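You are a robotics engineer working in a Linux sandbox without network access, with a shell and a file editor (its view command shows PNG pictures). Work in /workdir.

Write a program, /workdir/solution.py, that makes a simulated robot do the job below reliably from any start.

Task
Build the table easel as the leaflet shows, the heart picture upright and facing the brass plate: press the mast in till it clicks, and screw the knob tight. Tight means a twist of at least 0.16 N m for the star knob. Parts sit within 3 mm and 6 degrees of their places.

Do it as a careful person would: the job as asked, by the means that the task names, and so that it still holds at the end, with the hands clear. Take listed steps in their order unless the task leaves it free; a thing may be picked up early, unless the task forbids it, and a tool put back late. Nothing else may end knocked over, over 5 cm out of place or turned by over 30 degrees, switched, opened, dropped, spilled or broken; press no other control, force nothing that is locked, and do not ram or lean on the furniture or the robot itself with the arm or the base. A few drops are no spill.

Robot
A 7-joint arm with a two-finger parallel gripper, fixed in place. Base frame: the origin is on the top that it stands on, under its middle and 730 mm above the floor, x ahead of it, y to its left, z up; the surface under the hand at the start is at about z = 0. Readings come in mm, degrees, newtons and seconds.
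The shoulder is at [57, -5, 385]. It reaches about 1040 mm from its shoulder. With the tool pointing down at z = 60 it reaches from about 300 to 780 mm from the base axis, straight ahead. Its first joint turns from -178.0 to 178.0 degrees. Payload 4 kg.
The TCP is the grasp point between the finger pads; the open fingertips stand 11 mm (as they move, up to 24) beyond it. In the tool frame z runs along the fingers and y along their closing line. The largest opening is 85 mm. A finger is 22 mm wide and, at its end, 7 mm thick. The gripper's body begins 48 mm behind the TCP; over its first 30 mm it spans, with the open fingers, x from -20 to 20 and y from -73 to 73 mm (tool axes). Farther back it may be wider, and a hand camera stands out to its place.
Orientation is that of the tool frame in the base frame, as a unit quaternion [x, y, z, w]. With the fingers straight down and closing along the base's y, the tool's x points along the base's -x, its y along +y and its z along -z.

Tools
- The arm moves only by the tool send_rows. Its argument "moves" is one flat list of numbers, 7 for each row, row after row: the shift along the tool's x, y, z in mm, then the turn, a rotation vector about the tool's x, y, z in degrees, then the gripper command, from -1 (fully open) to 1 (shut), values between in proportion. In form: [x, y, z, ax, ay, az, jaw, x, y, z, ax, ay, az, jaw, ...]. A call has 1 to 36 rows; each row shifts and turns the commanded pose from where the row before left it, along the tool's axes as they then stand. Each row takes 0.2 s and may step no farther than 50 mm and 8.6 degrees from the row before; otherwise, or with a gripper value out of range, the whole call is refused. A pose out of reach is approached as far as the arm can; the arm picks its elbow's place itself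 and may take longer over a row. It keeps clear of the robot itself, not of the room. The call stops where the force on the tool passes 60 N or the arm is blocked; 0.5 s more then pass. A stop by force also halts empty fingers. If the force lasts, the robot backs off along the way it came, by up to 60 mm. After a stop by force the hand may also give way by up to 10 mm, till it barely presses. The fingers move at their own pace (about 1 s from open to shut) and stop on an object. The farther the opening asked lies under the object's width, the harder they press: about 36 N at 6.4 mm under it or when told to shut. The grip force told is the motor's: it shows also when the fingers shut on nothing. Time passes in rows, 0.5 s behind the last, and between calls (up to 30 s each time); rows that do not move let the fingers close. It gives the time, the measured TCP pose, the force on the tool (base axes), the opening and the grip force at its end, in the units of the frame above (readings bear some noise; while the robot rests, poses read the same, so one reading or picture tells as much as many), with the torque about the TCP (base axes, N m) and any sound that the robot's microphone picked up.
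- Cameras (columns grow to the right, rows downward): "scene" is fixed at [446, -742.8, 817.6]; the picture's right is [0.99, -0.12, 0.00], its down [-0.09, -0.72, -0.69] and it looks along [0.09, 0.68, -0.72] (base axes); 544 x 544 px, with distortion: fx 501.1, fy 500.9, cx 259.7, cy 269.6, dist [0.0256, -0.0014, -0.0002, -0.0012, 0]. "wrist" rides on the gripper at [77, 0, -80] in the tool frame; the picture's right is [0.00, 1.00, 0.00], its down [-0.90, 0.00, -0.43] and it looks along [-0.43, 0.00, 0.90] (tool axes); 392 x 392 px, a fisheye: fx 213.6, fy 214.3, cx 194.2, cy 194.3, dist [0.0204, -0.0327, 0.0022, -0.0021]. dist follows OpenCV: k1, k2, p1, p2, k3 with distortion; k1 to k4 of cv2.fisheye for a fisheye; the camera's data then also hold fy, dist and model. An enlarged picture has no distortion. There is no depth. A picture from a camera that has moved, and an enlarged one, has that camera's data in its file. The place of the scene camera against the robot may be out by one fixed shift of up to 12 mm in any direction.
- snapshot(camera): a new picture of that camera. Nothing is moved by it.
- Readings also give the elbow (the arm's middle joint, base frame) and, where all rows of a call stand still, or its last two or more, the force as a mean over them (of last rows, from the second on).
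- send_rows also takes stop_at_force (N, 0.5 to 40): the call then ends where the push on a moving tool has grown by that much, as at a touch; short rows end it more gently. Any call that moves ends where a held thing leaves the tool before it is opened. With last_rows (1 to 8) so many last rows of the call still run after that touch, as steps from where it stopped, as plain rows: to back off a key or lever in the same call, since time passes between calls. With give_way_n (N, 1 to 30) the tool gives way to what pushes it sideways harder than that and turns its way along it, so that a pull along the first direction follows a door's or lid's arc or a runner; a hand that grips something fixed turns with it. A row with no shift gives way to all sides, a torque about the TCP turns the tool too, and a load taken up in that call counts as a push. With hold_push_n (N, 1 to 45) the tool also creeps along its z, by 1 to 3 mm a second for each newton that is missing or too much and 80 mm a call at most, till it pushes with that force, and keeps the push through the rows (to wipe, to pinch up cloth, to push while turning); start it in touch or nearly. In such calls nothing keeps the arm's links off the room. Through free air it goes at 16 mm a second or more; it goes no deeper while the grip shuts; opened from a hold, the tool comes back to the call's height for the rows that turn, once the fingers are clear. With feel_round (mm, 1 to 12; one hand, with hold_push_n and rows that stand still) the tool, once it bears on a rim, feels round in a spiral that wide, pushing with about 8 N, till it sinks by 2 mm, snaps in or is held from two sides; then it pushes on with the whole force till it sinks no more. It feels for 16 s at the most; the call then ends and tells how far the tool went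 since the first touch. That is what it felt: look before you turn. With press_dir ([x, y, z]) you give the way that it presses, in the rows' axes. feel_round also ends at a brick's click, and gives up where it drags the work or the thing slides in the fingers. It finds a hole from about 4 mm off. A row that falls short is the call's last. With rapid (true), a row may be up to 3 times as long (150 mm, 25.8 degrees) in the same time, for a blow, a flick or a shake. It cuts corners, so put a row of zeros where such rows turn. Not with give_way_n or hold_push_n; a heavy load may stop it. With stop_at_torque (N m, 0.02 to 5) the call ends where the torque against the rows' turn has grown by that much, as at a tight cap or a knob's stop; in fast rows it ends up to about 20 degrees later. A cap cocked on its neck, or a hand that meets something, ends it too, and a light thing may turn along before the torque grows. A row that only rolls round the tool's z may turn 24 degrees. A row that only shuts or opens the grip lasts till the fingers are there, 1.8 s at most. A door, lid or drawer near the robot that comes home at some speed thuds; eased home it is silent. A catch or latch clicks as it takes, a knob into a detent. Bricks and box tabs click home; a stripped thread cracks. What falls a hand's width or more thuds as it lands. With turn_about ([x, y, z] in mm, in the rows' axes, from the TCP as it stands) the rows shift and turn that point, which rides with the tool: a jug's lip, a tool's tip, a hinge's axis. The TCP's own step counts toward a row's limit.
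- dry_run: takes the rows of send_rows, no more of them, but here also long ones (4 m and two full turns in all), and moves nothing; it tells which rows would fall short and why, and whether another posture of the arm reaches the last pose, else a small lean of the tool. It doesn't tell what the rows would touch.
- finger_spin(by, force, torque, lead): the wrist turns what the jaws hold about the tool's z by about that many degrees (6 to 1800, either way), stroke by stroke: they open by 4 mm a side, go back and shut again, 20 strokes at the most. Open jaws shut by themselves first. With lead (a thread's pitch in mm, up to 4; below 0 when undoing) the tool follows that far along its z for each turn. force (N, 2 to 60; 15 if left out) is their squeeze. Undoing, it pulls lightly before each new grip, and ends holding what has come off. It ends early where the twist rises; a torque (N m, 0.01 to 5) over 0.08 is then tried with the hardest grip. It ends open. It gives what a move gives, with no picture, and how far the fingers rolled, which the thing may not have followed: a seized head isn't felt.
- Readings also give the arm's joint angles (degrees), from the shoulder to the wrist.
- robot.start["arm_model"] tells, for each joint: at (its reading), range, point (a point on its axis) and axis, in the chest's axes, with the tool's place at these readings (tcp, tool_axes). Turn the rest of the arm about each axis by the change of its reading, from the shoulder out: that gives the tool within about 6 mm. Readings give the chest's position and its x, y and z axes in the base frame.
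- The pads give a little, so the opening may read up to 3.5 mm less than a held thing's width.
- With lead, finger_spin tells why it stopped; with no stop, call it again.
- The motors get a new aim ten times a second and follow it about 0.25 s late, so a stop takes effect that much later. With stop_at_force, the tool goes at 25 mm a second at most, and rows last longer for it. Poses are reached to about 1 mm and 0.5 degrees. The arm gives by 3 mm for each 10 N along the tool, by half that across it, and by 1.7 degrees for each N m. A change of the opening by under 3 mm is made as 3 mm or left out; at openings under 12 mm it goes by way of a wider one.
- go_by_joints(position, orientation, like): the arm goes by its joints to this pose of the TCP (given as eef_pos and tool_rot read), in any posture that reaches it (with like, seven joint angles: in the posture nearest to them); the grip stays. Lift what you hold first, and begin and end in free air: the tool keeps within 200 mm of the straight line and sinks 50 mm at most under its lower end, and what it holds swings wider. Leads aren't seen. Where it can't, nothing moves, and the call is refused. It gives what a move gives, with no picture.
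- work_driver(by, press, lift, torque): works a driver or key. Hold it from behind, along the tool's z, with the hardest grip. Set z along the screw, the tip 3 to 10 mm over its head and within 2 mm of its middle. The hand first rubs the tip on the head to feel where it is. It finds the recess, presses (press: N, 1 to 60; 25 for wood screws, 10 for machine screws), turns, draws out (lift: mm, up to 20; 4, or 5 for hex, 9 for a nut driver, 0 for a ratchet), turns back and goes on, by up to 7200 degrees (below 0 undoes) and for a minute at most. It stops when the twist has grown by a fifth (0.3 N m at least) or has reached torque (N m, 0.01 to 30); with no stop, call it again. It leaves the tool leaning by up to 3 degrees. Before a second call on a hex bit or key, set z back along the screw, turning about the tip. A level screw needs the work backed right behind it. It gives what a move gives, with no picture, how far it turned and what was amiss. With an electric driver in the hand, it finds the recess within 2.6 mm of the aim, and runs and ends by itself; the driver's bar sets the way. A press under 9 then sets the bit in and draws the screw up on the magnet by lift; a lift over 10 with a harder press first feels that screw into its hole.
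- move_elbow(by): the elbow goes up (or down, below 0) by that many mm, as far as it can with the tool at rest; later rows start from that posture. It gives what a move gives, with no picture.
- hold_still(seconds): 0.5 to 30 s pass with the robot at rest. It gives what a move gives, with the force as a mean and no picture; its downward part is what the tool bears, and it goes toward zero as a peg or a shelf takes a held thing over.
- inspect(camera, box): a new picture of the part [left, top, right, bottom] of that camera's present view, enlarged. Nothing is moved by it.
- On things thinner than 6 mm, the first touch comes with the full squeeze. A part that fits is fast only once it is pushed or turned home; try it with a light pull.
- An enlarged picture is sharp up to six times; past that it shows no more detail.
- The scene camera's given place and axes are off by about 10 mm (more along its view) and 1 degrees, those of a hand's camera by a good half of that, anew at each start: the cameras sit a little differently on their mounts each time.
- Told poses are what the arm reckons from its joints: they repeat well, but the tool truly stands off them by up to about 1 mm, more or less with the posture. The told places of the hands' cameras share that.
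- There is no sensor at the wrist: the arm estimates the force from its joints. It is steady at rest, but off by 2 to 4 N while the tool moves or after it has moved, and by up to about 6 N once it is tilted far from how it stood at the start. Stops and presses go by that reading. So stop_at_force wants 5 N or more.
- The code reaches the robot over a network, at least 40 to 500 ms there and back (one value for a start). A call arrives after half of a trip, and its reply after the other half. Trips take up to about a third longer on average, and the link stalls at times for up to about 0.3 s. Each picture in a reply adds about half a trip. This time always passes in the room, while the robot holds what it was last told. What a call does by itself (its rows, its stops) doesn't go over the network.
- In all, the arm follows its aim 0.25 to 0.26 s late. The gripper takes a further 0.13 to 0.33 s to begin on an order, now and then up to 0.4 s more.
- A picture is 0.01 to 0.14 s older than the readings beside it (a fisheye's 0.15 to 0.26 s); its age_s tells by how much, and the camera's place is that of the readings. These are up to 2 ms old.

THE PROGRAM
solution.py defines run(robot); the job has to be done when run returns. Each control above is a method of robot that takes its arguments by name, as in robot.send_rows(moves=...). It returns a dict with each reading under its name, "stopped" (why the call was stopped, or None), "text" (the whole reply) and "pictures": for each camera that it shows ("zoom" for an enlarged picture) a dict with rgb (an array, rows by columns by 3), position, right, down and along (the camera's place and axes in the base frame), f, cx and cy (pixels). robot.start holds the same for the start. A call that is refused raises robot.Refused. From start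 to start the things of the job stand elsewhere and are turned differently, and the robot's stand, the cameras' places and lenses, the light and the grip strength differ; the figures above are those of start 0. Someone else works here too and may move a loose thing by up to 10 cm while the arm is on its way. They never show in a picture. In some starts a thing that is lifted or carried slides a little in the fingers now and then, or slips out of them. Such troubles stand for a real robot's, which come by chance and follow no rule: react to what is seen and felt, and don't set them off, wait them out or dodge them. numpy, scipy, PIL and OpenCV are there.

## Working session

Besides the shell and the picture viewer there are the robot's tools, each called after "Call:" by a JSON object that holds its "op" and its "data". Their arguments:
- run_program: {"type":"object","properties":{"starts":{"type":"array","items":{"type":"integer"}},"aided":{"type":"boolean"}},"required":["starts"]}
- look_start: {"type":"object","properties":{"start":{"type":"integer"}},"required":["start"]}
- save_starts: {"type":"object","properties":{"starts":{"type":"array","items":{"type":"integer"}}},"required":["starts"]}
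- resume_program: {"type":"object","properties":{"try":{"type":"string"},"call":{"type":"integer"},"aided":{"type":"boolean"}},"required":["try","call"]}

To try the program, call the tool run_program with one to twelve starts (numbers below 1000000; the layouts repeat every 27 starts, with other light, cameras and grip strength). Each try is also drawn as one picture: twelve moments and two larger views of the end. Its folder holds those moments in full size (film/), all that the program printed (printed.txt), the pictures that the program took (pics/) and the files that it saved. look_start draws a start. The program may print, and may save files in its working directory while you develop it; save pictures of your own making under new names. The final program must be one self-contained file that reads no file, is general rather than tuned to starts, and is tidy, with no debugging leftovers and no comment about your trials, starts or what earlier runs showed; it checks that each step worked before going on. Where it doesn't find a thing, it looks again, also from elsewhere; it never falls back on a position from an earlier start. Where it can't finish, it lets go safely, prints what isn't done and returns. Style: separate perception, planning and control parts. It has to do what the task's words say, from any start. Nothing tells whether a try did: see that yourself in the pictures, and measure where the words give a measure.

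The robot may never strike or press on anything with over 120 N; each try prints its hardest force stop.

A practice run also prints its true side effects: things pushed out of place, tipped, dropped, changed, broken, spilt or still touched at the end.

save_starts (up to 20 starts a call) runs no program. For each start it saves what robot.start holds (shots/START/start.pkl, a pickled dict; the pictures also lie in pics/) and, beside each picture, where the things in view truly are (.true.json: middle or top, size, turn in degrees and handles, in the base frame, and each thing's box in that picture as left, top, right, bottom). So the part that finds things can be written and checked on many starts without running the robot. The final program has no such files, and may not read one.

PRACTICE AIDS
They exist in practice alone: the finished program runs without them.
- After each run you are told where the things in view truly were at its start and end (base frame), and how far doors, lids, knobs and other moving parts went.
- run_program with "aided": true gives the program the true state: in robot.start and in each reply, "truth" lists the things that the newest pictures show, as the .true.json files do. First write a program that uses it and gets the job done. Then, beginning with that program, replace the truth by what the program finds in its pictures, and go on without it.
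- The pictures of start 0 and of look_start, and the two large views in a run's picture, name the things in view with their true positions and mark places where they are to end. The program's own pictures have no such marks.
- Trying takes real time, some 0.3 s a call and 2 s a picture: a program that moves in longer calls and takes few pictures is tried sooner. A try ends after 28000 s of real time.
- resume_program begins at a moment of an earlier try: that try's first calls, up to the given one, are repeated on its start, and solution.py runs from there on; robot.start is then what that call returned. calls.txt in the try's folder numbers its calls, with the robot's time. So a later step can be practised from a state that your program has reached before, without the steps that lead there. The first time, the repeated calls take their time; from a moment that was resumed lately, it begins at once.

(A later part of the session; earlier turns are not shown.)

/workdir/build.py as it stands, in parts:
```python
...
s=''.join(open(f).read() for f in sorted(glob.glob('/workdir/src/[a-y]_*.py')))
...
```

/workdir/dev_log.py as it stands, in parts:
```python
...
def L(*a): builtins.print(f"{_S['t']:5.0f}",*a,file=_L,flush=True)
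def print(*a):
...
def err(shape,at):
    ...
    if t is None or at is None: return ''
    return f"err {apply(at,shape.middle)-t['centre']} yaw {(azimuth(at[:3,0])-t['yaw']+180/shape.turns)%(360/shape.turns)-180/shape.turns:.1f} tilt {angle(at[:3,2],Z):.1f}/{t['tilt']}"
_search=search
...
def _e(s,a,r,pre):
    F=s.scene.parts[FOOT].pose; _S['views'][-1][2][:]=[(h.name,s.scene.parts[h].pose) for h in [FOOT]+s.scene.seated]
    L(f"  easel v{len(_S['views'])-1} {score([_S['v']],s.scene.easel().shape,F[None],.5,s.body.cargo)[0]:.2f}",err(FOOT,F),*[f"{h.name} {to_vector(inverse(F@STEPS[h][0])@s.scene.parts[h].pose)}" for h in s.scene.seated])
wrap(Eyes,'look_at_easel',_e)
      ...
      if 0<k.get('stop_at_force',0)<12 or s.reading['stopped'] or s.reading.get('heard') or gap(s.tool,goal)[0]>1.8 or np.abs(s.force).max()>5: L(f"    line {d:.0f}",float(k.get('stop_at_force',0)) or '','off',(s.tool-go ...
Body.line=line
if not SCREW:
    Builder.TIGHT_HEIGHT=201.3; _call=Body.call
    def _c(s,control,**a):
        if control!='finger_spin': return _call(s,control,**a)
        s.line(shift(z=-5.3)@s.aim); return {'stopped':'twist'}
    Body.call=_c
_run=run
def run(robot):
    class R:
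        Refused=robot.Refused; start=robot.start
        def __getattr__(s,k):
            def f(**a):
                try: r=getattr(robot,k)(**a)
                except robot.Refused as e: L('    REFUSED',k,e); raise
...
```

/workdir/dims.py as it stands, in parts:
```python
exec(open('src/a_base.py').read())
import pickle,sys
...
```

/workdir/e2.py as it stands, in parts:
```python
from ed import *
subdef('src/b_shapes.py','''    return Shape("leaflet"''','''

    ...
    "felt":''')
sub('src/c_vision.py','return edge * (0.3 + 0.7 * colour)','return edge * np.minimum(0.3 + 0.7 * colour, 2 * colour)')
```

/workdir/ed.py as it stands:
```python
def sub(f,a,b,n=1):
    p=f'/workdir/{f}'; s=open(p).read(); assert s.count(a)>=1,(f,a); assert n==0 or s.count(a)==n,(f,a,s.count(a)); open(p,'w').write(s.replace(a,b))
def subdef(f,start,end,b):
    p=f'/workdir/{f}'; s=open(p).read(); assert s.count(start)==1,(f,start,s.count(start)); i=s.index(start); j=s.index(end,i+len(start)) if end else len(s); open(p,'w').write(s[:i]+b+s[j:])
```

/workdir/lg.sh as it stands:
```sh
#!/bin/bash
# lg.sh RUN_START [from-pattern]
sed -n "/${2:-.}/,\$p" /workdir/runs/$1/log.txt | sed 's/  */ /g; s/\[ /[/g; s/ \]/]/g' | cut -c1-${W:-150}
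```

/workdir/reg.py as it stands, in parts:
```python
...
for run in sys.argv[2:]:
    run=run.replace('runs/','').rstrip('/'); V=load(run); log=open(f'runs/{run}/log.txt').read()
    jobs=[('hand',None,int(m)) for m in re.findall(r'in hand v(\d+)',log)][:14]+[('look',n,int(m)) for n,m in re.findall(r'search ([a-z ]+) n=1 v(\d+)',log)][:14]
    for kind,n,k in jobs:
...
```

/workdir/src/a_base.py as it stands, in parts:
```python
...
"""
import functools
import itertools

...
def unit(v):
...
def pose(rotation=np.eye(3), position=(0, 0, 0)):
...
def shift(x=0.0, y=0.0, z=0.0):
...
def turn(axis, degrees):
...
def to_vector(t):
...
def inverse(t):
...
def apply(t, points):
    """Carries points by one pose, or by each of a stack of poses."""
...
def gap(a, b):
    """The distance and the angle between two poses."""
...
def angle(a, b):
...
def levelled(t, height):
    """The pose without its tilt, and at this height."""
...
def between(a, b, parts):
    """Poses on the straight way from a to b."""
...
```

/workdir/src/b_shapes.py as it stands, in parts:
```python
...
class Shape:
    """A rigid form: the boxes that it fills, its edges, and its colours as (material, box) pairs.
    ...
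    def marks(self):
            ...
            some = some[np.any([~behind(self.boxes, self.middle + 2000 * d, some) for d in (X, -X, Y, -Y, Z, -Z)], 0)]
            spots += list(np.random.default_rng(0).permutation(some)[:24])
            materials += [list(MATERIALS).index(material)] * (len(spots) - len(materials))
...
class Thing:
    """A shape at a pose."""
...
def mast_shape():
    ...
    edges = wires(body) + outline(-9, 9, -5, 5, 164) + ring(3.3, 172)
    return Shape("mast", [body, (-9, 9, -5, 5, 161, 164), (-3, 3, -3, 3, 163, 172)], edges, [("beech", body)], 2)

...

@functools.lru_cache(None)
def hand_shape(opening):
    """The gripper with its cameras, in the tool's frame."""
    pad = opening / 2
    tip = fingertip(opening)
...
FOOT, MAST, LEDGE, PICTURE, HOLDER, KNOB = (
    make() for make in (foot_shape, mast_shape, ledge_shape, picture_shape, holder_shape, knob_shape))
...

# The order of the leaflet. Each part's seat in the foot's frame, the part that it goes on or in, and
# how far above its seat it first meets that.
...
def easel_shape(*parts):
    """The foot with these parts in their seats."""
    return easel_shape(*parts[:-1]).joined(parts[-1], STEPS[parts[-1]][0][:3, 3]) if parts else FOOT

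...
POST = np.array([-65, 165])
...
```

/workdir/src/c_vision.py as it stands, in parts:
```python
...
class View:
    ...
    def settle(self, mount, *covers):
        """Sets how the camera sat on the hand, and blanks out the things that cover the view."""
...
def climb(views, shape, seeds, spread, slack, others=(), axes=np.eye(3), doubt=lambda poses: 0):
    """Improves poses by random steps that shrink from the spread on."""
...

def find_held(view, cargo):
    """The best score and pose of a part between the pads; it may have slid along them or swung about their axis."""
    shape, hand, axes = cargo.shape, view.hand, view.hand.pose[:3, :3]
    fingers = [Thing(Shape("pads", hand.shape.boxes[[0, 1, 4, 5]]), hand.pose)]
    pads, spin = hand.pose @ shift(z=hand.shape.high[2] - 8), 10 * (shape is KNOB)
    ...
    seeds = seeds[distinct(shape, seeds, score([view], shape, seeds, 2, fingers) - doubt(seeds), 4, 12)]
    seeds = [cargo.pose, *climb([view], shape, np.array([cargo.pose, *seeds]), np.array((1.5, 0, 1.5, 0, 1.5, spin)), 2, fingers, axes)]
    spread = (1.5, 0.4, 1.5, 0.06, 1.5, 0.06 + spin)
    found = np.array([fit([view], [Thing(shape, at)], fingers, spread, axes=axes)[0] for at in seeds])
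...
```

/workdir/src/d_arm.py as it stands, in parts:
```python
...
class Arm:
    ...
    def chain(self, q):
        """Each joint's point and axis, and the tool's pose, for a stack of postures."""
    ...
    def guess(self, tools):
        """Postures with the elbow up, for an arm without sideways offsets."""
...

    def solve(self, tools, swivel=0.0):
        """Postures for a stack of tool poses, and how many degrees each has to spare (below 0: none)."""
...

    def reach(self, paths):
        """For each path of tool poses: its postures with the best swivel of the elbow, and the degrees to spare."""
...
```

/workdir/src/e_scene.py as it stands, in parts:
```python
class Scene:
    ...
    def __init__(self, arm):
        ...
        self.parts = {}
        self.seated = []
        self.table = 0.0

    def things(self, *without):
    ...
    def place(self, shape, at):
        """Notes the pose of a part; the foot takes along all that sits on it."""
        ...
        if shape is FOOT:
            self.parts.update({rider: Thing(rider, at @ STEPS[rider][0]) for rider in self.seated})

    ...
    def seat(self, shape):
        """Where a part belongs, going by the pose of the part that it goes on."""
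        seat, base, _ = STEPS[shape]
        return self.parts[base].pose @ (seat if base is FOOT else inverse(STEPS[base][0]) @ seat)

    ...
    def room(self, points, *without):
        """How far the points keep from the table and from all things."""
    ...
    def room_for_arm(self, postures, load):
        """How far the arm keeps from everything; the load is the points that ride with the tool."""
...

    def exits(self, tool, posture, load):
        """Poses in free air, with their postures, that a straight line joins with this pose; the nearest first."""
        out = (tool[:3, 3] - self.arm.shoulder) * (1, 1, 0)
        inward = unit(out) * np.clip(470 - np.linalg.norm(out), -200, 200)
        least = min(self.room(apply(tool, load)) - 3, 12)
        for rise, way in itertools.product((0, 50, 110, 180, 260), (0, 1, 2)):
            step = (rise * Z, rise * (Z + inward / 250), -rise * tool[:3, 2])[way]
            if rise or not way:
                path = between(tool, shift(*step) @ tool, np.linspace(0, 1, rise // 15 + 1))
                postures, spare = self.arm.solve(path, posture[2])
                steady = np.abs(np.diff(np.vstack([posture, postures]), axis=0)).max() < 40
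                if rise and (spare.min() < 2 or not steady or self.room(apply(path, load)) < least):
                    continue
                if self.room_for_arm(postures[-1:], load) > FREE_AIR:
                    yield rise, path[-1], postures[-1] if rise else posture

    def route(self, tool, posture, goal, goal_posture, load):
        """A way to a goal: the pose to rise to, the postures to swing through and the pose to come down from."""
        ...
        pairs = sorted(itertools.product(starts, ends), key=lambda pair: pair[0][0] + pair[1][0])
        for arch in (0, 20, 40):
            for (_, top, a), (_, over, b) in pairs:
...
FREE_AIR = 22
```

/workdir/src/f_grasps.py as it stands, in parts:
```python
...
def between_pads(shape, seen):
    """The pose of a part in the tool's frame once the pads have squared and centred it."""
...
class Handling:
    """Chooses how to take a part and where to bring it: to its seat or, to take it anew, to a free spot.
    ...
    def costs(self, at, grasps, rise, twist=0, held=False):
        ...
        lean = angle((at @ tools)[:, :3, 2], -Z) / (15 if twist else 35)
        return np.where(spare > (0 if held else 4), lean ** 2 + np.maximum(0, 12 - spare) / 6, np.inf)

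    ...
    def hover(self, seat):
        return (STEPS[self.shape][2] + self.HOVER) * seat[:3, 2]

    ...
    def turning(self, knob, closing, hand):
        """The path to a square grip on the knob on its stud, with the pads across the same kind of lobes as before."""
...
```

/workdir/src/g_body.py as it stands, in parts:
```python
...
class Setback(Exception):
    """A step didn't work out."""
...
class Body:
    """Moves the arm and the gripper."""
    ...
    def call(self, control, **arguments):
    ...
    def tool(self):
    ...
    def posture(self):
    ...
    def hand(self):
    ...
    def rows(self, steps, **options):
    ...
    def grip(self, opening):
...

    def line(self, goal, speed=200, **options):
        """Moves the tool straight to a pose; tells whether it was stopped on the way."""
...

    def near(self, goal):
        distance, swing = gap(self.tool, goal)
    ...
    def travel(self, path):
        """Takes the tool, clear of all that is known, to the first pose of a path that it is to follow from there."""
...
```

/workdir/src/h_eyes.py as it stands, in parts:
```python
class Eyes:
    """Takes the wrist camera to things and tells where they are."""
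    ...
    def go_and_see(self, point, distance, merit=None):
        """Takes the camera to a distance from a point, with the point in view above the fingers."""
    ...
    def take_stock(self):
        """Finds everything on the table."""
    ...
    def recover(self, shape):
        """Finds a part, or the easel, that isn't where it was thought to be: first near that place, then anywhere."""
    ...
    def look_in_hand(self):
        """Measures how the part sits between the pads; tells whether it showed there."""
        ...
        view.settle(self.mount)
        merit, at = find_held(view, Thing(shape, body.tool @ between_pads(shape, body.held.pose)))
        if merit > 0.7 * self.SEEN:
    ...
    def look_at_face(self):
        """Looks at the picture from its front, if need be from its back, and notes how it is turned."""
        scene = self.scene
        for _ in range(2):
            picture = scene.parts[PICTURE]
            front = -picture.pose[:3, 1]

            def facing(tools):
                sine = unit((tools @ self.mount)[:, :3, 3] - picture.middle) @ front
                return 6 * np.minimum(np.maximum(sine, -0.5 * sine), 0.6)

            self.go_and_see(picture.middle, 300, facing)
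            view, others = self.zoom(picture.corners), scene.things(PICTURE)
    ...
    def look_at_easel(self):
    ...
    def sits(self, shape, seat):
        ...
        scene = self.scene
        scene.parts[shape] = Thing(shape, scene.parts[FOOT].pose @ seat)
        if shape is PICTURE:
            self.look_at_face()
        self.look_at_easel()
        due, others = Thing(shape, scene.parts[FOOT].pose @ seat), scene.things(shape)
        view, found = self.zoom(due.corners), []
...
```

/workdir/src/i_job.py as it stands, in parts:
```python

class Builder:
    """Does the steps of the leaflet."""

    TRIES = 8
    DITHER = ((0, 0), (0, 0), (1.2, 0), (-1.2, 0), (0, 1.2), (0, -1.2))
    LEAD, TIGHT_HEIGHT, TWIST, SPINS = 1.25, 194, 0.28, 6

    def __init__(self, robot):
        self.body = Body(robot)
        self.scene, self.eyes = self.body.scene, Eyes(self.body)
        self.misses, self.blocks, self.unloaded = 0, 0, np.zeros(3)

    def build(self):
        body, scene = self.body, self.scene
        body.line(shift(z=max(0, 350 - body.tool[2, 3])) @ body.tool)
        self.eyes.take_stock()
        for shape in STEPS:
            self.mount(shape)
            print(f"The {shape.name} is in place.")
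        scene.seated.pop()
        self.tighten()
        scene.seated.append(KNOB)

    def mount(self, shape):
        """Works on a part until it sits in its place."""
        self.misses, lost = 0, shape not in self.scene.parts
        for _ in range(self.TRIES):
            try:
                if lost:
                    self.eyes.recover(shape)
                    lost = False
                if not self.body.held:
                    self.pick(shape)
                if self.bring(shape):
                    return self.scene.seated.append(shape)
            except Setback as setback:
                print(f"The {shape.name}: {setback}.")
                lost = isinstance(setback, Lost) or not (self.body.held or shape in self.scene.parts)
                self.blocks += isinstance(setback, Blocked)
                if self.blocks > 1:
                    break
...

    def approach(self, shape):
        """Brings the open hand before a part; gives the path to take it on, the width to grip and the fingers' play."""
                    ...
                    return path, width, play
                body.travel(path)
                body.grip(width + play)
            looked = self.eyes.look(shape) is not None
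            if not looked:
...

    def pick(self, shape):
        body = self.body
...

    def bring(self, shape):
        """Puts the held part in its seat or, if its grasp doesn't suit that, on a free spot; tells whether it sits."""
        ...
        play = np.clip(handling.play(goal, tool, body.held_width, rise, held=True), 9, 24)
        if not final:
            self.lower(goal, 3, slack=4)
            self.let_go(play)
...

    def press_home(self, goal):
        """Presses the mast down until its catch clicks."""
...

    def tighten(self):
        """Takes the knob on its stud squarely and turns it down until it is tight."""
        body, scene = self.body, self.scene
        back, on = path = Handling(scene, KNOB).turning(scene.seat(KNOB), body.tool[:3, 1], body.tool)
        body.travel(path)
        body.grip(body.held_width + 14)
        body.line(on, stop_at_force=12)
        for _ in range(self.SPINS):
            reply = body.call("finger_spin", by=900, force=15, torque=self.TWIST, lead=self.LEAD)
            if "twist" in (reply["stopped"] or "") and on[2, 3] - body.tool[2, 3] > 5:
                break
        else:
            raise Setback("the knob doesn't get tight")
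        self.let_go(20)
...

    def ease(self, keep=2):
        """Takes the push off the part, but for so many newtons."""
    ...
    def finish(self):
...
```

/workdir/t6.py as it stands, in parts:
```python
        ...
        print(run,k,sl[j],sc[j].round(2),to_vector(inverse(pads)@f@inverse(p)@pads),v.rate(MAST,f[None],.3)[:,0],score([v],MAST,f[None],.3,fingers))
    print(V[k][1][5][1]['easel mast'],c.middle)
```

```bash
cd /workdir && export OMP_NUM_THREADS=1 OPENBLAS_NUM_THREADS=1 && cat > t7.py <<'E'
# all mast in-hand views: error of the middle against the truth
from sv import *
import re
R=[]
for run in sys.argv[1:]:
    run=run.replace('runs/','').rstrip('/')
    try: V=load(run)
    except Exception: continue
    log=open(f'runs/{run}/log.txt').read(); prev=None
    for k in [int(m) for m in re.findall(r'in hand v(\d+)',log)]:
        v,things,cargo,fits=getview(V,k); c=cargo[0]
        if c.shape is not MAST: continue
        t=V[k][1][5][1]['easel mast']; v.settle(V[k][1][0])
        held=inverse(v.hand.pose)@c.pose
        if prev is not None and prev[0]>=k-2: held=prev[1]
        m,at=find_held(v,Thing(MAST,v.hand.pose@between_pads(MAST,held))); prev=(k,inverse(v.hand.pose)@at)
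        e=apply(at,MAST.middle)-t['centre']-(0,0,.6); te=angle(at[:3,2],Z)-t['tilt']
        R.append((m,np.linalg.norm(e[:2]),abs(e[2]),abs(te)))
        if R[-1][1]>1.9 or abs(e[2])>2 or abs(te)>1.5: print(run,k,f'{m:.2f}',e,f"{angle(at[:3,2],Z):.1f}/{t['tilt']}")
R=np.array(R); print(len(R),'min',R[:,0].min(),'med',np.median(R,0),'p90',np.percentile(R,90,axis=0))
E
time python3 t7.py runs/01[5-7]*
```

```text
Traceback (most recent call last):
  File "/workdir/t7.py", line 13, in <module>
    t=V[k][1][5][1]['easel mast']; v.settle(V[k][1][0])
      ~~~~~~~~~~^^^
IndexError: list index out of range

real	0m0.603s
user	0m0.462s
sys	0m0.079s
```

```bash
cd /workdir && export OMP_NUM_THREADS=1 OPENBLAS_NUM_THREADS=1 && time python3 t7.py runs/01[6-7]* && python3 - <<'E'
from ed import *
sub('src/b_shapes.py','''    return Shape("mast", [body, (-9, 9, -5, 5, 161, 164), (-3, 3, -3, 3, 163, 172)], edges, [("beech", body)], 2)''',
'''    paint = [("beech", (*body[:4], z - 1, z + 1)) for z in (3, 10, 60, 105, 150)]
    return Shape("mast", [body, (-9, 9, -5, 5, 161, 164), (-3, 3, -3, 3, 163, 172)], edges, paint, 2)''')
sub('src/b_shapes.py','permutation(some)[:24]','permutation(some)[:30]')
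sub('src/c_vision.py','''    seeds = [cargo.pose, *climb([view], shape, np.array([cargo.pose, *seeds]), np.array((1.5, 0, 1.5, 0, 1.5, spin)), 2, fingers, axes)]
''','''    seeds = climb([view], shape, np.array([cargo.pose, *seeds]), np.array((1.5, 0, 1.5, 0, 1.5, spin)), 2, fingers, axes)
    seeds = [*seeds, *(shift(z=-sag) @ cargo.pose for sag in (0, 1.5, 3, 4.5, 6))]
''')
E
time python3 t7.py runs/01[6-7]*
```

```text
016_start22 14 0.38 [ 2.65 -0.1  -3.54] 1.1/0
016_start22 16 0.42 [ 1.94 -0.29 -1.36] 1.7/2
017_start13 14 0.33 [-3.86  0.12  0.76] 1.7/0
017_start13 16 0.35 [-3.92  1.16 -0.78] 1.2/1
017_start4 13 0.39 [-0.53 -0.61 -2.07] 0.3/0
017_start4 14 0.38 [-2.29 -0.8  -3.35] 0.3/0
38 min 0.2646608234752237 med [0.43 0.78 0.5  0.27] p90 [0.5  2.1  1.31 0.58]
016_start22 14 0.38 [ 2.09  0.03 -2.64] 0.8/0
016_start22 16 0.43 [ 1.91 -0.26 -1.41] 1.7/2
016_start22 18 0.43 [ 1.86 -0.3  -2.5 ] 0.6/0
016_start22 20 0.44 [ 0.9  -0.34 -2.25] 0.4/1
017_start4 13 0.39 [-0.49 -0.56 -2.02] 0.3/0
017_start4 14 0.38 [-1.81 -0.59 -2.74] 0.1/0
38 min 0.2761960053342186 med [0.44 0.85 0.49 0.27] p90 [0.51 1.78 2.08 0.57]
real	0m10.330s
user	0m9.859s
sys	0m0.468s

real	0m12.528s
user	0m12.127s
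sys	0m0.441s
```

```bash
cd /workdir && W=150 ./lg.sh 017_start22 "GRASP ledge" | head -48; echo ------; W=150 ./lg.sh 017_start13 "GRASP picture" | head -24
```

```text
 109 GRASP ledge [30. -0. 12.] lean 51 w52.8 +32
 122 swing [814. -301. 129.] [-38. 75. -2. 48. -62. 50. 103.] dq 2.0 
 125 search ledge n=1 v19 0.39 [864.5 -291.2 17.3] err [0.5 -0.2 1.3] yaw 0.4 tilt 16.3/17 1s
 125 GRASP ledge [-0. 0. 16.] lean 51 w52.8 +24
 128 swing [798. -325. 85.] [-40. 80. -2. 44. -62. 50. 106.] dq 3.0 
 131 search ledge n=1 v20 0.45 [864.2 -290.9 17.2] err [0.2 0.1 1.2] yaw 0.5 tilt 16.3/17 1s
 131 GRASP ledge [-0. 0. 16.] lean 51 w52.8 +24
 140 grip 57.6 38.1 [1.7, -1.1, 3.1] 
 144 PRINT The ledge: the fingers didn't shut on it.
 144 GRASP ledge [-0. 0. 16.] lean 51 w52.8 +24
 148 search ledge n=1 v21 0.45 [872.3 -288.8 16.8] err [0.3 0.2 0.8] yaw 0.3 tilt 10.5/11 1s
 148 GRASP ledge [-0. 0. 14.] lean 58 w52.8 +24
 157 grip 54.4 38.1 [0.5, -2.0, 1.9] 
 160 in hand v22 [0.1 0.2 1.2 0. 0.7 -0.] 0.37 err [-0.2 -0.3 1.] yaw -0.9 tilt 2.4/5
 160 DEST [525. 75. 0.3] False
 184 swing [720. 85. 196.] [0. 58. -3. 52. -10. 68. -22.] dq 1.0 
 194 swing [525. 88. 164.] [37. 66. 0. 74. 44. 88. -149.] dq 0.0 
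 196 in hand v23 [-2.2 -0.2 4.5 -0. -0.9 0.] 0.43 err [0.1 -0.6 1.7] yaw -0.0 tilt 0.8/1
 196 DEST [525. 75. 0.3] False
 208 swing [518. 88. 57.] [63. 75. 26. 98. 46. 45. -154.] dq 2.0 
 209 in hand v24 [-0.2 0.1 0.4 0. 0.2 -0.] 0.43 err [0.2 -1. 0.6] yaw -0.1 tilt 0.1/0
 209 DEST [525. 75. 0.3] False
 220 line 15 6.0 off [-0.7 -0.2 8.7] 0.6 F [-1.4 -1.2 0.] STOP 
 223 GRASP ledge [50. 0. 12.] lean 14 w52.8 +32
 231 line 110 off [-0.2 -1.9 1.1] 0.8 F [-1.1 -0.9 -1.7] 
 237 swing [561. 11. 108.] [-6. 52. 1. 86. -15. 52. -43.] dq 1.0 
 240 search ledge n=1 v25 0.49 [523.8 74.3 9.2] err [-0.2 -0.7 0.2] yaw -0.0 tilt 0.0/0 1s
 240 GRASP ledge [50. 0. 12.] lean 15 w52.8 +32
 254 grip 53.2 37.6 [1.7, -0.7, 1.3] 
 257 in hand v26 [-0.2 0.1 -0.2 0. -0.2 0.] 0.41 err [-0. -0.8 0.5] yaw 0.6 tilt 0.1/0
 257 DEST [503.9 -87. 52.6] True
 266 swing [451. -86. 358.] [25. 6. 45. 113. -12. 49. -159.] dq 5.0 
 268 in hand v27 [0.1 -0. 0.1 0. 0. -0.] 0.48 err [-1. 0.5 -0.3] yaw 0.6 tilt 1.2/1
 268 easel v28 0.42 err [-0. 0.3 -0.6] yaw 0.1 tilt 0.0/0 mast [0. -0. 0. 0. -0. 0.]
 268 DEST [504. -88.1 51.4] True
 278 line 162 6.0 off [0.2 -0.4 8.7] 0.2 F [0.1 -0.6 2.2] STOP 
 282 easel v29 0.33 err [0.4 0.6 -0.6] yaw 0.1 tilt 0.0/0 mast [0. 0.1 0. 0. -0. -0.1]
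 282 sits v30 True [0.2 0.3 0.3 -0.5 0.1 -0.] 0.45 err [-0.9 0.8 -0.2] yaw 0.1 tilt 0.6/0
 282 PRINT The ledge is in place.
 282 GRASP picture [39. 0. 83.5] lean 0 w16 +32
 282 PRINT The picture: there is no free way.
 282 GRASP picture [39. 0. 83.5] lean 0 w16 +32
 282 PRINT The picture: there is no free way.
 282 GRASP picture [39. 0. 83.5] lean 0 w16 +32
 282 PRINT The picture: there is no free way.
 282 GRASP picture [39. 0. 83.5] lean 0 w16 +32
 282 PRINT The picture: there is no free way.
 282 GRASP picture [39. 0. 83.5] lean 0 w16 +32
------
 359 GRASP picture [-39. 0. 83.5] lean 23 w16 +32
 367 swing [815. 155. 185.] [6. 64. 1. 44. -18. 56. -131.] dq 1.0 
 370 search picture n=1 v40 0.52 [868.7 211.4 67.6] err [-0.3 1.4 -0.4] yaw 0.4 tilt 0.2/0 1s
 370 GRASP picture [-39. 0. 83.5] lean 23 w16 +32
 379 grip 16.0 23.0 [-1.2, 2.3, 0.6] 
 381 line 40 14.0 off [-0. -0.5 0.2] 0.3 F [-2.6 2.7 -5.1] 
 383 in hand v41 [0. -0. 0. 0. 0. 0.] 0.03 err [8.9 9. 38.] yaw -0.4 tilt 0.3/0
 385 line 40 14.0 off [1.5 -0.4 37.4] 0.5 F [-2.2 2.1 -2.] STOP 
 388 PRINT The picture: it didn't come away as it should.
 388 GRASP picture [-39. 0. 83.5] lean 23 w16 +32
 392 search picture n=1 v42 0.52 [859.8 203.5 68.3] err [-1.2 0.5 0.3] yaw 0.5 tilt 0.1/0 1s
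 392 search picture n=1 v43 0.56 [860.7 204.3 67.8] err [-0.3 1.3 -0.2] yaw 0.5 tilt 0.1/0 1s
 392 GRASP picture [-39. 0. 83.5] lean 23 w16 +32
 396 swing [807. 148. 186.] [6. 62. 1. 48. -20. 54. -129.] dq 2.0 
 398 search picture n=1 v44 0.56 [860.2 204.3 68.] err [-0.8 1.3 -0.] yaw 0.5 tilt 0.2/0 1s
 398 GRASP picture [-39. 0. 83.5] lean 23 w16 +32
 408 grip 16.0 22.7 [-0.7, -0.2, 0.3] 
 411 in hand v45 [0.2 0.3 -0.8 0. 0.1 -0.] 0.54 err [-0.6 0.6 0.8] yaw 0.5 tilt 0.1/0
 411 DEST [550. -50. 0.4] False
 420 swing [594. -126. 240.] [-21. 54. -0. 56. -14. 89. -36.] dq 0.0 
 423 in hand v46 [0. 0. 0.3 0. -0.1 0.] 0.50 err [-0.2 -0. 0.3] yaw -0.1 tilt 0.2/0
 423 DEST [550. -50. 0.4] False
 427 line 15 6.0 off [0.3 -0. 8.1] 0.2 F [-1.4 -0.7 -1.3] STOP 
 430 GRASP picture [-39. 0. 83.5] lean 0 w16 +32
```

```bash
cd /workdir && tail -5 runs/017_start22/calls.txt | cut -c1-250; ls runs/017_start22; cat build.py
```

```text
112 281.1 s send_rows
113 282.2 s hold_still
114 282.4 s inspect
115 283.1 s inspect
116 302.8 s send_rows
calls.txt
film
film.png
log.txt
pics
printed.txt
solution.py
views.pkl
import glob,sys
s=''.join(open(f).read() for f in sorted(glob.glob('/workdir/src/[a-y]_*.py')))
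for f in sys.argv[1:]: s+='\n\n'+open(f).read()
open('/workdir/solution.py','w').write(s); compile(s,'s','exec'); print(len(s.splitlines()),'lines')
```

```bash
cd /workdir && cp solution.py solution_dev017.py && cat > solution.py <<'E'
import numpy as np
def run(robot):
    r=robot.start
    print(r['joint angles'],r['eef_pos'],r['tool_rot'],r['elbow'])
E
```

```text
(no output)
```

Call:
{"op": "resume_program", "data": {"try": "017_start22", "call": 113, "aided": true}}

```text
start 22: the program ran to its end; ended at 282 s after 0 calls; force stops 0; side effects: none; picture: runs/018_start22/film.png
truly, at the start (base frame, mm): easel foot middle [505.0, -79.0, 26.0], turned 174.0 degrees; easel ledge middle [864.0, -291.0, 16.0], turned 54.0 degrees; heart picture middle [350.0, 179.0, 68.0], turned 105.0 degrees; top holder middle [286.0, 131.0, 18.0], turned 3.0 degrees; easel mast middle [725.0, -200.0, 95.0], turned 137.0 degrees; star knob middle [610.0, -208.0, 20.0], turned -166.0 degrees; easel leaflet middle [369.0, -313.0, 133.0], turned 135.0 degrees; mast board middle [695.0, -275.0, 17.0], turned 137.0 degrees
truly, at the end (base frame, mm): easel foot middle [505.0, -79.0, 26.0], turned 174.0 degrees; easel ledge middle [505.0, -89.0, 61.0], turned 174.0 degrees; heart picture middle [350.0, 179.0, 68.0], turned 105.0 degrees; top holder middle [286.0, 131.0, 18.0], turned 3.0 degrees; easel mast middle [503.0, -99.0, 116.0], turned 174.0 degrees; star knob middle [609.0, -208.0, 20.0], turned -166.0 degrees; easel leaflet middle [369.0, -313.0, 133.0], turned 135.0 degrees; picture board middle [268.0, 177.0, 15.0], turned 105.0 degrees; mast board middle [695.0, -275.0, 17.0], turned 137.0 degrees
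[-7.6, 28.2, 8.9, 134.0, -66.1, 7.3, -106.0] [428.8, -80.7, 158.0] [0.051, 0.99, -0.006, 0.133] [257.0, -32.1, 755.1]
```

```bash
cd /workdir && export OMP_NUM_THREADS=1 OPENBLAS_NUM_THREADS=1 && python3 - <<'E'
from ed import *
subdef('src/d_arm.py','    def solve(self, tools, swivel=0.0):','    def reach(self, paths):','''    def refine(self, q, tools, free, rounds):
        """Turns the free joints of postures toward a stack of tool poses; also gives the degrees to spare (below 0: none)."""
        q = q.copy()
        for _ in range(rounds):
            points, axes, now = self.chain(q)
            error = np.c_[tools[:, :3, 3] - now[:, :3, 3], 5 * to_vector(tools @ inverse(now))[:, 3:]]
            slope = np.concatenate([np.radians(np.cross(axes, now[:, None, :3, 3] - points)), 5 * axes], 2)[:, free]
            step = np.linalg.solve(slope @ slope.swapaxes(1, 2) + 0.01 * np.eye(len(free)), slope @ error[..., None])[..., 0]
            q[:, free] += step / np.maximum(1, np.abs(step).max(1, keepdims=True) / 25)
        q = (q + 180) % 360 - 180
        return q, np.where(np.linalg.norm(error, axis=1) < 1, self.spare(q, points), -99)

    def spare(self, q, points):
        """About how many degrees postures keep from joint limits and from the robot's post."""
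        limits = np.minimum(q - self.limits[:, 0], self.limits[:, 1] - q).min(1)
        forearm = np.linspace(points[:, 3, :2], points[:, 5, :2], 6)
        return np.minimum(limits, (np.linalg.norm(forearm - POST, axis=2).min(0) - 148) / 2)

    def solve(self, tools, swivel):
        """Postures with this swivel of the elbow, and the degrees to spare, also against a straight elbow or wrist."""
        q = self.guess(tools)
        q[:, 2] = swivel
        q, spare = self.refine(q, tools, [0, 1, 3, 4, 5, 6], 8)
        return q, np.min([spare, q[:, 3] - 14, q[:, 5] - 8], 0)

    def track(self, posture, paths):
        """The postures in which the arm ends when it follows paths from a posture, and the least degrees to spare."""
        q, least = np.tile(posture, (len(paths), 1)), np.inf
        for tools in paths.swapaxes(0, 1):
            q, spare = self.refine(q, tools, list(range(7)), 4)
            least = np.minimum(least, spare)
        return q, least

''')
subdef('src/e_scene.py','    def exits(self, tool, posture, load):','    def route(','''    def exits(self, tool, posture, load):
        """Poses in free air, with their postures, that a straight line joins with this pose; the nearest first."""
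        if self.room_for_arm(posture[None], load) > FREE_AIR:
            yield 0, tool, posture
        out = (tool[:3, 3] - self.arm.shoulder) * (1, 1, 0)
        inward = unit(out) * np.clip(470 - np.linalg.norm(out), -200, 200)
        least = min(self.room(apply(tool, load)) - 3, 12)
        steps = list(itertools.product((50, 110, 180, 260), (Z, Z + inward / 250, -tool[:3, 2])))
        paths = np.array([between(tool, shift(*rise * way) @ tool, np.linspace(0, 1, 15)[1:]) for rise, way in steps])
        for (rise, _), path, end, spare in zip(steps, paths, *self.arm.track(posture, paths)):
            if spare > 0 and self.room(apply(path, load)) > least and self.room_for_arm(end[None], load) > FREE_AIR:
                yield rise, path[-1], end

''')
sub('src/e_scene.py','for arch in (0, 20, 40):','for arch in (0, 20, 40, 60):')
sub('src/e_scene.py','''        self.seated = []
''','''        self.seated = []
        self.failed_grips = []
''')
sub('src/f_grasps.py','''        return np.where(spare > (0 if held else 4), lean ** 2 + np.maximum(0, 12 - spare) / 6, np.inf)''',
'''        failures = sum(1.5 * (np.maximum(*gap(grip, at @ tools)) < 14) for grip in self.scene.failed_grips if len(todo))
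        return np.where(spare > (0 if held else 4), lean ** 2 + np.maximum(0, 12 - spare) / 6 + failures, np.inf)''')
subdef('src/g_body.py','    def line(self, goal, speed=200, **options):','    def near(','''    def follow(self, path, **options):
        """Moves the tool through poses, with a row for each; tells whether it was stopped on the way."""
        path, self.aim = np.array([self.aim, *path]), path[-1]
        return bool(self.rows(to_vector(inverse(path[:-1]) @ path[1:]), **options)["stopped"])

    def line(self, goal, speed=200, **options):
        """Moves the tool straight to a pose; tells whether it was stopped on the way."""
        distance, swing = gap(self.aim, goal)
        count = int(np.clip(np.ceil(max(distance / (0.2 * speed), swing / 7)), 1, 36))
        return self.follow(between(self.aim, goal, np.arange(1, count + 1) / count), **options)

    def holding_at(self, at):
        """The pose of the tool that has the held part at this pose."""
        return at @ inverse(self.held.pose)

''')
# steps
sub('src/a_base.py','import functools\n','import collections\nimport functools\n')
subdef('src/b_shapes.py',"# The order of the leaflet.","\n\n@functools.lru_cache(None)\ndef easel_shape",'''# The order of the leaflet: each part's seat in the foot's frame, the part that it goes on or in, and how far above
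# its seat it first meets that (entry) and has passed the bevels (neck).
Step = collections.namedtuple("Step", "seat base entry neck")
STEPS = {MAST: Step(shift(0, 20, 30), FOOT, 22, 20.5),
         LEDGE: Step(shift(0, 9.5, 52), MAST, 150, 138.5),
         PICTURE: Step(shift(0, -2.1, 64), LEDGE, 6, 4.5),
         HOLDER: Step(shift(0, 9.5, 175), MAST, 27, 15),
         KNOB: Step(shift(0, 20, 201.5), MAST, 1, None)}
''')
sub('src/b_shapes.py','STEPS[parts[-1]][0]','STEPS[parts[-1]].seat')
sub('src/e_scene.py','STEPS[rider][0]','STEPS[rider].seat')
sub('src/e_scene.py','''        seat, base, _ = STEPS[shape]
        return self.parts[base].pose @ (seat if base is FOOT else inverse(STEPS[base][0]) @ seat)''','''        seat, base = STEPS[shape][:2]
        return self.parts[base].pose @ (seat if base is FOOT else inverse(STEPS[base].seat) @ seat)''')
sub('src/f_grasps.py','STEPS[self.shape][2]','STEPS[self.shape].entry')
sub('src/c_vision.py','def find_held(view, cargo):','def find_held(view, cargo, others=()):')
sub('src/c_vision.py','''hand.shape.boxes[[0, 1, 4, 5]]), hand.pose)]''','''hand.shape.boxes[[0, 1, 4, 5]]), hand.pose), *others]''')
sub('src/h_eyes.py','''between_pads(shape, body.held.pose)))''','''between_pads(shape, body.held.pose)), self.scene.parts.values())''')

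subdef('src/i_job.py','class Builder:','    def approach(','''class Builder:
    """Does the steps of the leaflet."""

    TRIES = 10
    DITHER = ((0, 0), (0, 0), (1.2, 0), (-1.2, 0), (0, 1.2), (0, -1.2))
    CIRCLES = (0.8, 1.4, 2.0)
    LEAD, TIGHT_HEIGHT, TWIST, SPINS = 1.25, 194, 0.28, 6

    def __init__(self, robot):
        self.body = Body(robot)
        self.scene, self.eyes = self.body.scene, Eyes(self.body)
        self.misses, self.blocks, self.unloaded = 0, 0, np.zeros(3)

    def build(self):
        body = self.body
        body.line(shift(z=max(0, 350 - body.tool[2, 3])) @ body.tool)
        self.eyes.take_stock()
        for shape in STEPS:
            self.mount(shape)
            print(f"The {shape.name} is in place.")

    def mount(self, shape):
        """Works on a part until it sits in its place."""
        self.misses, lost, placed = 0, shape not in self.scene.parts, False
        for _ in range(self.TRIES):
            try:
                if lost:
                    self.eyes.recover(shape)
                    lost = placed = False
                if not (placed or self.body.held):
                    self.pick(shape)
                placed = placed or self.bring(shape)
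                if placed:
                    if shape is KNOB:
                        self.tighten()
                    return self.scene.seated.append(shape)
            except Setback as setback:
                print(f"The {shape.name}: {setback}.")
                lost = isinstance(setback, Lost) or not (self.body.held or shape in self.scene.parts)
                self.blocks += isinstance(setback, Blocked)
                if self.blocks > 2:
                    break
        raise Setback(f"the {shape.name} could not be fitted")

''')
sub('src/i_job.py','''                body.travel(path)
                body.grip(width + play)
            looked''','''                with self.trying(path[1]):
                    body.travel(path)
                body.grip(width + play)
            looked''')
subdef('src/i_job.py','    def pick(self, shape):','    def bring(','''    @contextlib.contextmanager
    def trying(self, grip):
        """Notes a grip if it fails, so that the next try favours another."""
        try:
            yield
        except Setback:
            self.scene.failed_grips.append(grip)
            raise

    def close_on(self, back, on, width, play):
        """Moves the open fingers round a part and shuts them on it."""
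        body = self.body
        body.grip(width + play)
        body.line(back)
        body.line(on, stop_at_force=12)
        if gap(body.tool, on)[0] > 3.5:
            body.line(back, 100)
            raise Setback("the hand met something on the way to it")
        body.grip(0)
        if not -4 < body.opening - width < 3:
            body.grip(width + play)
            body.line(back, 100)
            raise Setback("the fingers didn't shut on it")

    def pick(self, shape):
        body = self.body
        (back, on, raised), width, play = self.approach(shape)
        with self.trying(on):
            self.close_on(back, on, width, play)
        self.unloaded, at = body.force, self.scene.parts.pop(shape).pose
        body.held, body.held_width = Thing(shape, between_pads(shape, inverse(body.tool) @ at)), width
        if body.line(raised, stop_at_force=14) or not self.eyes.look_in_hand():
            body.line(on, stop_at_force=14)
            self.let_go(play)
            raise Setback("it didn't come away as it should")

''')
sub('src/a_base.py','import functools\n','import contextlib\nimport functools\n')
subdef('src/i_job.py','''        if not final:
            self.lower(goal, 3, slack=4)''','    def press_home(','''        step = STEPS[shape] if final else Step(None, None, 3, None)
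        self.insert(goal, step, 4.5 if shape in (MAST, PICTURE) or not final else 2.5)
        if final and shape is MAST:
            self.press_home(goal)
        if final and shape is KNOB:
            body.line(goal @ turn(Z, handling.twist) @ inverse(goal) @ shift(z=-1.2) @ body.aim)
        self.let_go(play)
        if final and not self.eyes.sits(shape, step.seat) and shape not in (MAST, KNOB):
            raise Setback("it doesn't show in its place")
        return final

    def offset(self, goal):
        """Where the held part is, in the frame of its goal."""
        return apply(inverse(goal), self.body.cargo[0].pose[:3, 3])

    def insert(self, goal, step, slack):
        """Lowers the held part along the goal's z axis until it bears within the slack of its goal."""
        body = self.body
        goal = goal @ shift(*self.DITHER[self.misses % len(self.DITHER)])
        body.line(body.holding_at(goal @ shift(z=step.entry + 4)), 40)
        self.unloaded = body.force
        if step.neck is None or self.coax(goal, step.neck):
            self.slide_down(goal, slack)
        height = self.offset(goal)[2]
        if not -6 < height < slack:
            self.misses += 1
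            body.line(body.holding_at(goal @ shift(z=step.entry + Handling.HOVER)), 25)
            raise Setback(f"it ended {height:+.0f} mm from the height of its place")

    def coax(self, goal, neck):
        """Circles the held part down through the neck of its fit, ever wider; tells whether it got through."""
        body, way = self.body, np.arange(1, 37) / 36
        for radius in self.CIRCLES:
            if body.line(body.holding_at(goal @ shift(z=neck + 2.5)), 12, stop_at_force=8):
                self.eyes.look_in_hand()
                return False
            out = radius * np.minimum(1, 9 * np.minimum(way, 1 - way))
            helix = np.c_[out * np.cos(9 * np.pi * way), out * np.sin(9 * np.pi * way), neck + 2.5 - 7 * way]
            body.follow(body.holding_at(goal @ pose(position=helix)))
            self.eyes.look_in_hand()
            if self.offset(goal)[2] < neck - 2:
                return True
            body.line(shift(z=7) @ body.aim, 20)
        return False

    def slide_down(self, goal, slack):
        """Lowers the held part until it bears; where it sticks too high, it yields to the side push and goes on."""
        body, aside, checks, off = self.body, np.zeros(2), 0, self.offset(goal)
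        while checks < 3:
            before = off[2]
            body.line(body.holding_at(goal @ shift(*aside, -8)), stop_at_force=6 + 1.5 * checks)
            if abs(self.offset(goal)[2]) >= slack:
                self.eyes.look_in_hand()
            off = self.offset(goal)
            if off[2] < slack:
                break
            checks += off[2] > before - 3
            aside = off[:2] + np.clip(0.1 * (body.force - self.unloaded) @ goal[:3, :2], -0.5, 0.5)
            body.line(body.holding_at(goal @ shift(*aside, off[2] + 2)), 20)

''')
subdef('src/i_job.py','    def tighten(self):','    def ease(','''    def tighten(self):
        """Takes the knob on its stud squarely and turns it down until it is tight."""
        body, scene, looked = self.body, self.scene, False
        for _ in range(4):
            stud = scene.seat(KNOB)
            back, on = path = Handling(scene, KNOB).turning(shift(*stud[:2, 3], scene.parts[KNOB].pose[2, 3]), body.tool)
            if looked and body.near(back):
                break
            body.travel(path)
            looked = self.eyes.look_at_easel() is not None
            if not looked:
                self.eyes.recover(FOOT)
''') if 0 else None
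E
grep -n "STEPS\[" src/*.py dev_log.py | cut -c1-140; W=170 ./lg.sh 017_start0 "GRASP star" | head -40
```

```text
src/b_shapes.py:274:    return easel_shape(*parts[:-1]).joined(parts[-1], STEPS[parts[-1]].seat[:3, 3]) if parts else FOOT
src/e_scene.py:21:            self.parts.update({rider: Thing(rider, at @ STEPS[rider].seat) for rider in self.seated})
src/e_scene.py:29:        seat, base = STEPS[shape][:2]
src/e_scene.py:30:        return self.parts[base].pose @ (seat if base is FOOT else inverse(STEPS[base].seat) @ seat)
src/f_grasps.py:115:        return (STEPS[self.shape].entry + self.HOVER) * seat[:3, 2]
src/i_job.py:124:        step = STEPS[shape] if final else Step(None, None, 3, None)
src/i_job.py:210:        self.eyes.sits(KNOB, shift(*STEPS[KNOB][0][:2, 3], self.TIGHT_HEIGHT))
dev_log.py:37:    L(f"  easel v{len(_S['views'])-1} {score([_S['v']],s.scene.easel().shape,F[None],.5,s.body.cargo)[0]:.2f}",err(FOOT,F),*[f
 295 GRASP star knob [0. 0. 14.] lean 0 w32 +32
 302 swing [296. -328. 122.] [-72. 42. -25. 114. 33. 32. 85.] dq 0.0 
 305 search star knob n=1 v37 0.59 [295.8 -327.9 20.3] err [-0.2 1.1 0.3] yaw 1.0 tilt 0.0/0 1s
 305 GRASP star knob [0. 0. 14.] lean 0 w32 +32
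 315 grip 32.0 36.0 [0.3, -0.2, 1.0] 
 318 in hand v38 [0. -0.1 0.2 -0. 2. 0.9] 0.49 err [0. 0.1 1.1] yaw -0.9 tilt 2.0/0
 318 DEST [488.1 -89.7 201.9] True
 323 swing [489. -89. 304.] [-11. 24. -0. 96. 3. 61. 69.] dq 0.0 
 326 in hand v39 [0.2 0. -0.2 -0.1 0.8 -0.3] 0.43 err [0.3 1.1 0.8] yaw -0.1 tilt 0.8/2
 326 easel v40 0.40 err [-0.8 0.1 -0.2] yaw 0.7 tilt 0.1/0 mast [-0. -0.1 -0. -0. -0. -0.1] ledge [0.1 0. 0. 0. 0. -0.1] picture [0.2 -0.2 0. -0.1 0.2 0.1] top holder [-0
 326 DEST [488.7 -89.3 201.3] True
 331 line 13 6.0 off [0.2 0.3 9.] 0.4 F [-1. 0.7 0.1] STOP 
 338 easel v41 0.34 err [-0.6 -0.2 -0.3] yaw 0.6 tilt 0.1/0 mast [-0.1 -0. -0. -0. -0. 0.] ledge [-0.1 0.1 -0. 0. 0. 0.1] picture [0.2 0.1 0. 0.2 0.3 0.] top holder [-0.2
 338 sits v42 True [-0.1 0.1 0.2 -0.9 -0.8 10.5] 0.50 err [0.1 0.6 -0.1] yaw 0.1 tilt 1.3/0
 338 PRINT The star knob is in place.
 414 spin [488.8, -88.9, 227.8] None | fingers rolled: 900.0
 477 spin [489.9, -90.1, 225.1] None | fingers rolled: 770.0
 532 spin [488.8, -89.6, 224.3] the twist at the wrist rose to the torque asked for | fingers rolled: 425.0
 536 easel v43 0.31 err [0. 0.1 0.3] yaw 0.7 tilt 0.1/0 mast [-0.1 0.1 0. 0. 0. -0.] ledge [-0.1 0.1 -0. 0. -0. 0.] picture [0.3 0.1 -0.1 0.1 0.1 0.] top holder [-0.4 0. 
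 536 sits v44 True [0. 0.1 -0.2 -0.6 0.1 3.2] 0.47 err [0.2 0.7 0.6] yaw 0.9 tilt 0.6/0
```

```bash
cd /workdir && export OMP_NUM_THREADS=1 OPENBLAS_NUM_THREADS=1 && python3 - <<'E'
from ed import *
subdef('src/i_job.py','    def tighten(self):','    def ease(','''    def tighten(self):
        """Takes the knob on its stud squarely and turns it down until it is tight."""
        body, scene, closing = self.body, self.scene, self.body.tool[:3, 1]
        stud = STEPS[KNOB].seat[:2, 3]
        self.eyes.sits(KNOB, shift(*stud, scene.parts[KNOB].pose[2, 3] - scene.table))
        knob = levelled(scene.seat(KNOB), scene.parts[KNOB].pose[2, 3])
        path = Handling(scene, KNOB).turning(knob, closing, body.tool)
        body.travel(path)
        self.close_on(*path, 31, 15)
        spins = (body.call("finger_spin", by=900, force=15, torque=self.TWIST, lead=self.LEAD) for _ in range(self.SPINS))
        tight = any("torque asked" in (reply["stopped"] or "") for reply in spins)
        self.let_go(20)
        if not self.eyes.sits(KNOB, shift(*stud, self.TIGHT_HEIGHT)) or not tight:
            raise Setback("it isn't down and tight")

''')
sub('src/i_job.py','TWIST, SPINS = 1.25, 194, 0.28, 6','TWIST, SPINS = 1.25, 194, 0.28, 4')
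sub('src/i_job.py','''        if final and not self.eyes.sits(shape, step.seat) and shape not in (MAST, KNOB):
''','''        if final and shape is not KNOB and not self.eyes.sits(shape, step.seat) and shape is not MAST:
''')
sub('src/h_eyes.py','''        scene.parts[shape] = Thing(shape, scene.parts[FOOT].pose @ seat)
        if shape is PICTURE:
            self.look_at_face()
        self.look_at_easel()
''','''        for _ in range(2):
            scene.place(shape, scene.parts[FOOT].pose @ seat)
            if shape is PICTURE:
                self.look_at_face()
            if self.look_at_easel() is not None:
                break
            self.recover(FOOT)
            self.go_and_see(apply(scene.parts[FOOT].pose @ seat, shape.middle), 260)
''')
subdef('src/i_job.py','def run(robot):',None,'''def run(robot):
    builder = Builder(robot)
    try:
        builder.build()
    except Exception as trouble:
        missing = ", ".join(shape.name for shape in STEPS if shape not in builder.scene.seated)
        print(f"Giving up: {trouble}. Not done: {missing}.")
    builder.finish()
''')
sub('dev_log.py','STEPS[h][0]','STEPS[h].seat')
sub('dev_log.py','''Body.line=line
''','''Body.line=line
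_follow=Body.follow
def follow(s,path,**k):
    r=_follow(s,path,**k)
    if len(path)==36 and gap(path[0],path[-1])[0]<9: L("    helix off",(s.tool-path[-1])[:3,3],'F',s.force,s.reading['stopped'] or '',s.reading.get('heard') or '')
    return r
Body.follow=follow
_build=Builder.build
def build(s):
    try: _build(s)
    except Setback: raise
    except Exception: L(traceback.format_exc()); builtins.print(traceback.format_exc()[-500:]); raise
Builder.build=build
''')
sub('dev_log.py',"s.line(shift(z=-5.3)@s.aim); return {'stopped':'twist'}","return {'stopped':'torque asked'}")
E
python3 build.py dev_noscrew.py dev_log.py; cat t3.py | head -30; python3 - <<'E'
from sv import *
sc,tool,w,c=getscene('017_start22',30)
q=np.array([-7.6, 28.2, 8.9, 134.0, -66.1, 7.3, -106.0]); t0=time.time()
for r,p,e in sc.exits(tool,q,hand_shape(round(w)).points): print(r,p[:3,3],e)
print(time.time()-t0)
E
```

```text
1826 lines
from lib import *
from lay import layout
import os
def scene_of(s):
    th=layout(s)
    for f in glob.glob(f'runs/01[01]_start{s}/views.pkl'): th.update(pickle.load(open(f,'rb'))[1])
    sc=Scene(Arm(pickle.load(open(f'shots/{s}/start.pkl','rb'))))
    for n,t in th.items():
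        T=truepose(t)
        if n in NAMES:
            sh=NAMES[n]
            if t['tilt']: T=shift(z=9-T[2,3])@T
            sc.parts[sh]=Thing(sh,T)
            if sh in RACKS: sc.fixed.append(Thing(RACKS[sh],T))
        else: sc.fixed.append(Thing(LEAFLET if 'leaf' in n else MAT,T))
        if 'leaf' in n: sc.fixed.append(Thing(WALL,T@inverse(LEAFLET_LEAN)))
    for sh,off in ((MAST,(-70,45)),(PICTURE,(-20,80))):
        if not any(t.shape is MAT and np.linalg.norm(t.middle-sc.parts[sh].middle)<170 for t in sc.fixed): sc.fixed.append(Thing(MAT,sc.parts[sh].pose@shift(*off,-9)))
    return sc
if __name__=='__main__':
  for s in map(int,sys.argv[1:]):
    sc=scene_of(s); o=f'{s:2d} '; t0=time.time()
    for sh in STEPS:
        h=Handling(sc,sh); at=sc.parts[sh].pose
        try:
            for k in range(3):
                tool,w,op=h.grasp(at,turn(Y,180)) or (0/0); to,fin=h.destination(tool,w,at@tool)
                o+=f"{sh.name.split()[-1][:3]}[{apply(tool,Z*(fingertip(w)-8)).round().astype(int).tolist()} l{angle(tool[:3,2],-Z):.0f} +{op:.0f}]".replace(', ',',')+(' ' if fin else f'>{to[:2,3].round()}'); at=to
                if fin: break
        except (Setback,ZeroDivisionError) as e: o+=f'FAIL({e}) '
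0 [428.7 -80.6 157.9] [  -7.6   28.2    8.9  134.   -66.1    7.3 -106. ]
50 [428.7 -80.6 207.9] [  11.13   21.51   32.52  131.78  -46.25   20.49 -125.44]
50 [446.77 -84.55 207.9 ] [  11.39   23.41   33.24  128.64  -45.78   22.38 -126.52]
50 [415.57 -79.33 206.13] [   9.89   20.38   31.17  134.08  -47.33   18.82 -123.68]
110 [428.7 -80.6 267.9] [  25.13   13.88   47.53  127.07  -27.79   31.32 -143.3 ]
110 [468.45 -89.3  267.9 ] [  21.5    19.18   45.41  120.41  -31.75   34.72 -140.77]
110 [399.81 -77.8  264.  ] [  26.48   10.33   48.38  131.94  -24.96   28.43 -144.72]
180 [428.7 -80.6 337.9] [  36.52    4.73   55.38  119.45  -10.56   43.34 -160.86]
180 [493.74 -94.83 337.9 ] [  26.87   16.15   51.73  109.06  -23.08   47.96 -150.13]
180 [381.43 -76.02 331.52] [  38.58   -4.6    52.31  126.71    2.1    40.97 -173.17]
260 [428.7 -80.6 417.9] [  42.41   -3.45   54.74  108.46    1.1    58.34 -173.68]
260 [ 522.65 -101.16  417.9 ] [  27.74   15.92   54.7    93.88  -20.02   63.16 -154.66]
0.34344935417175293
```

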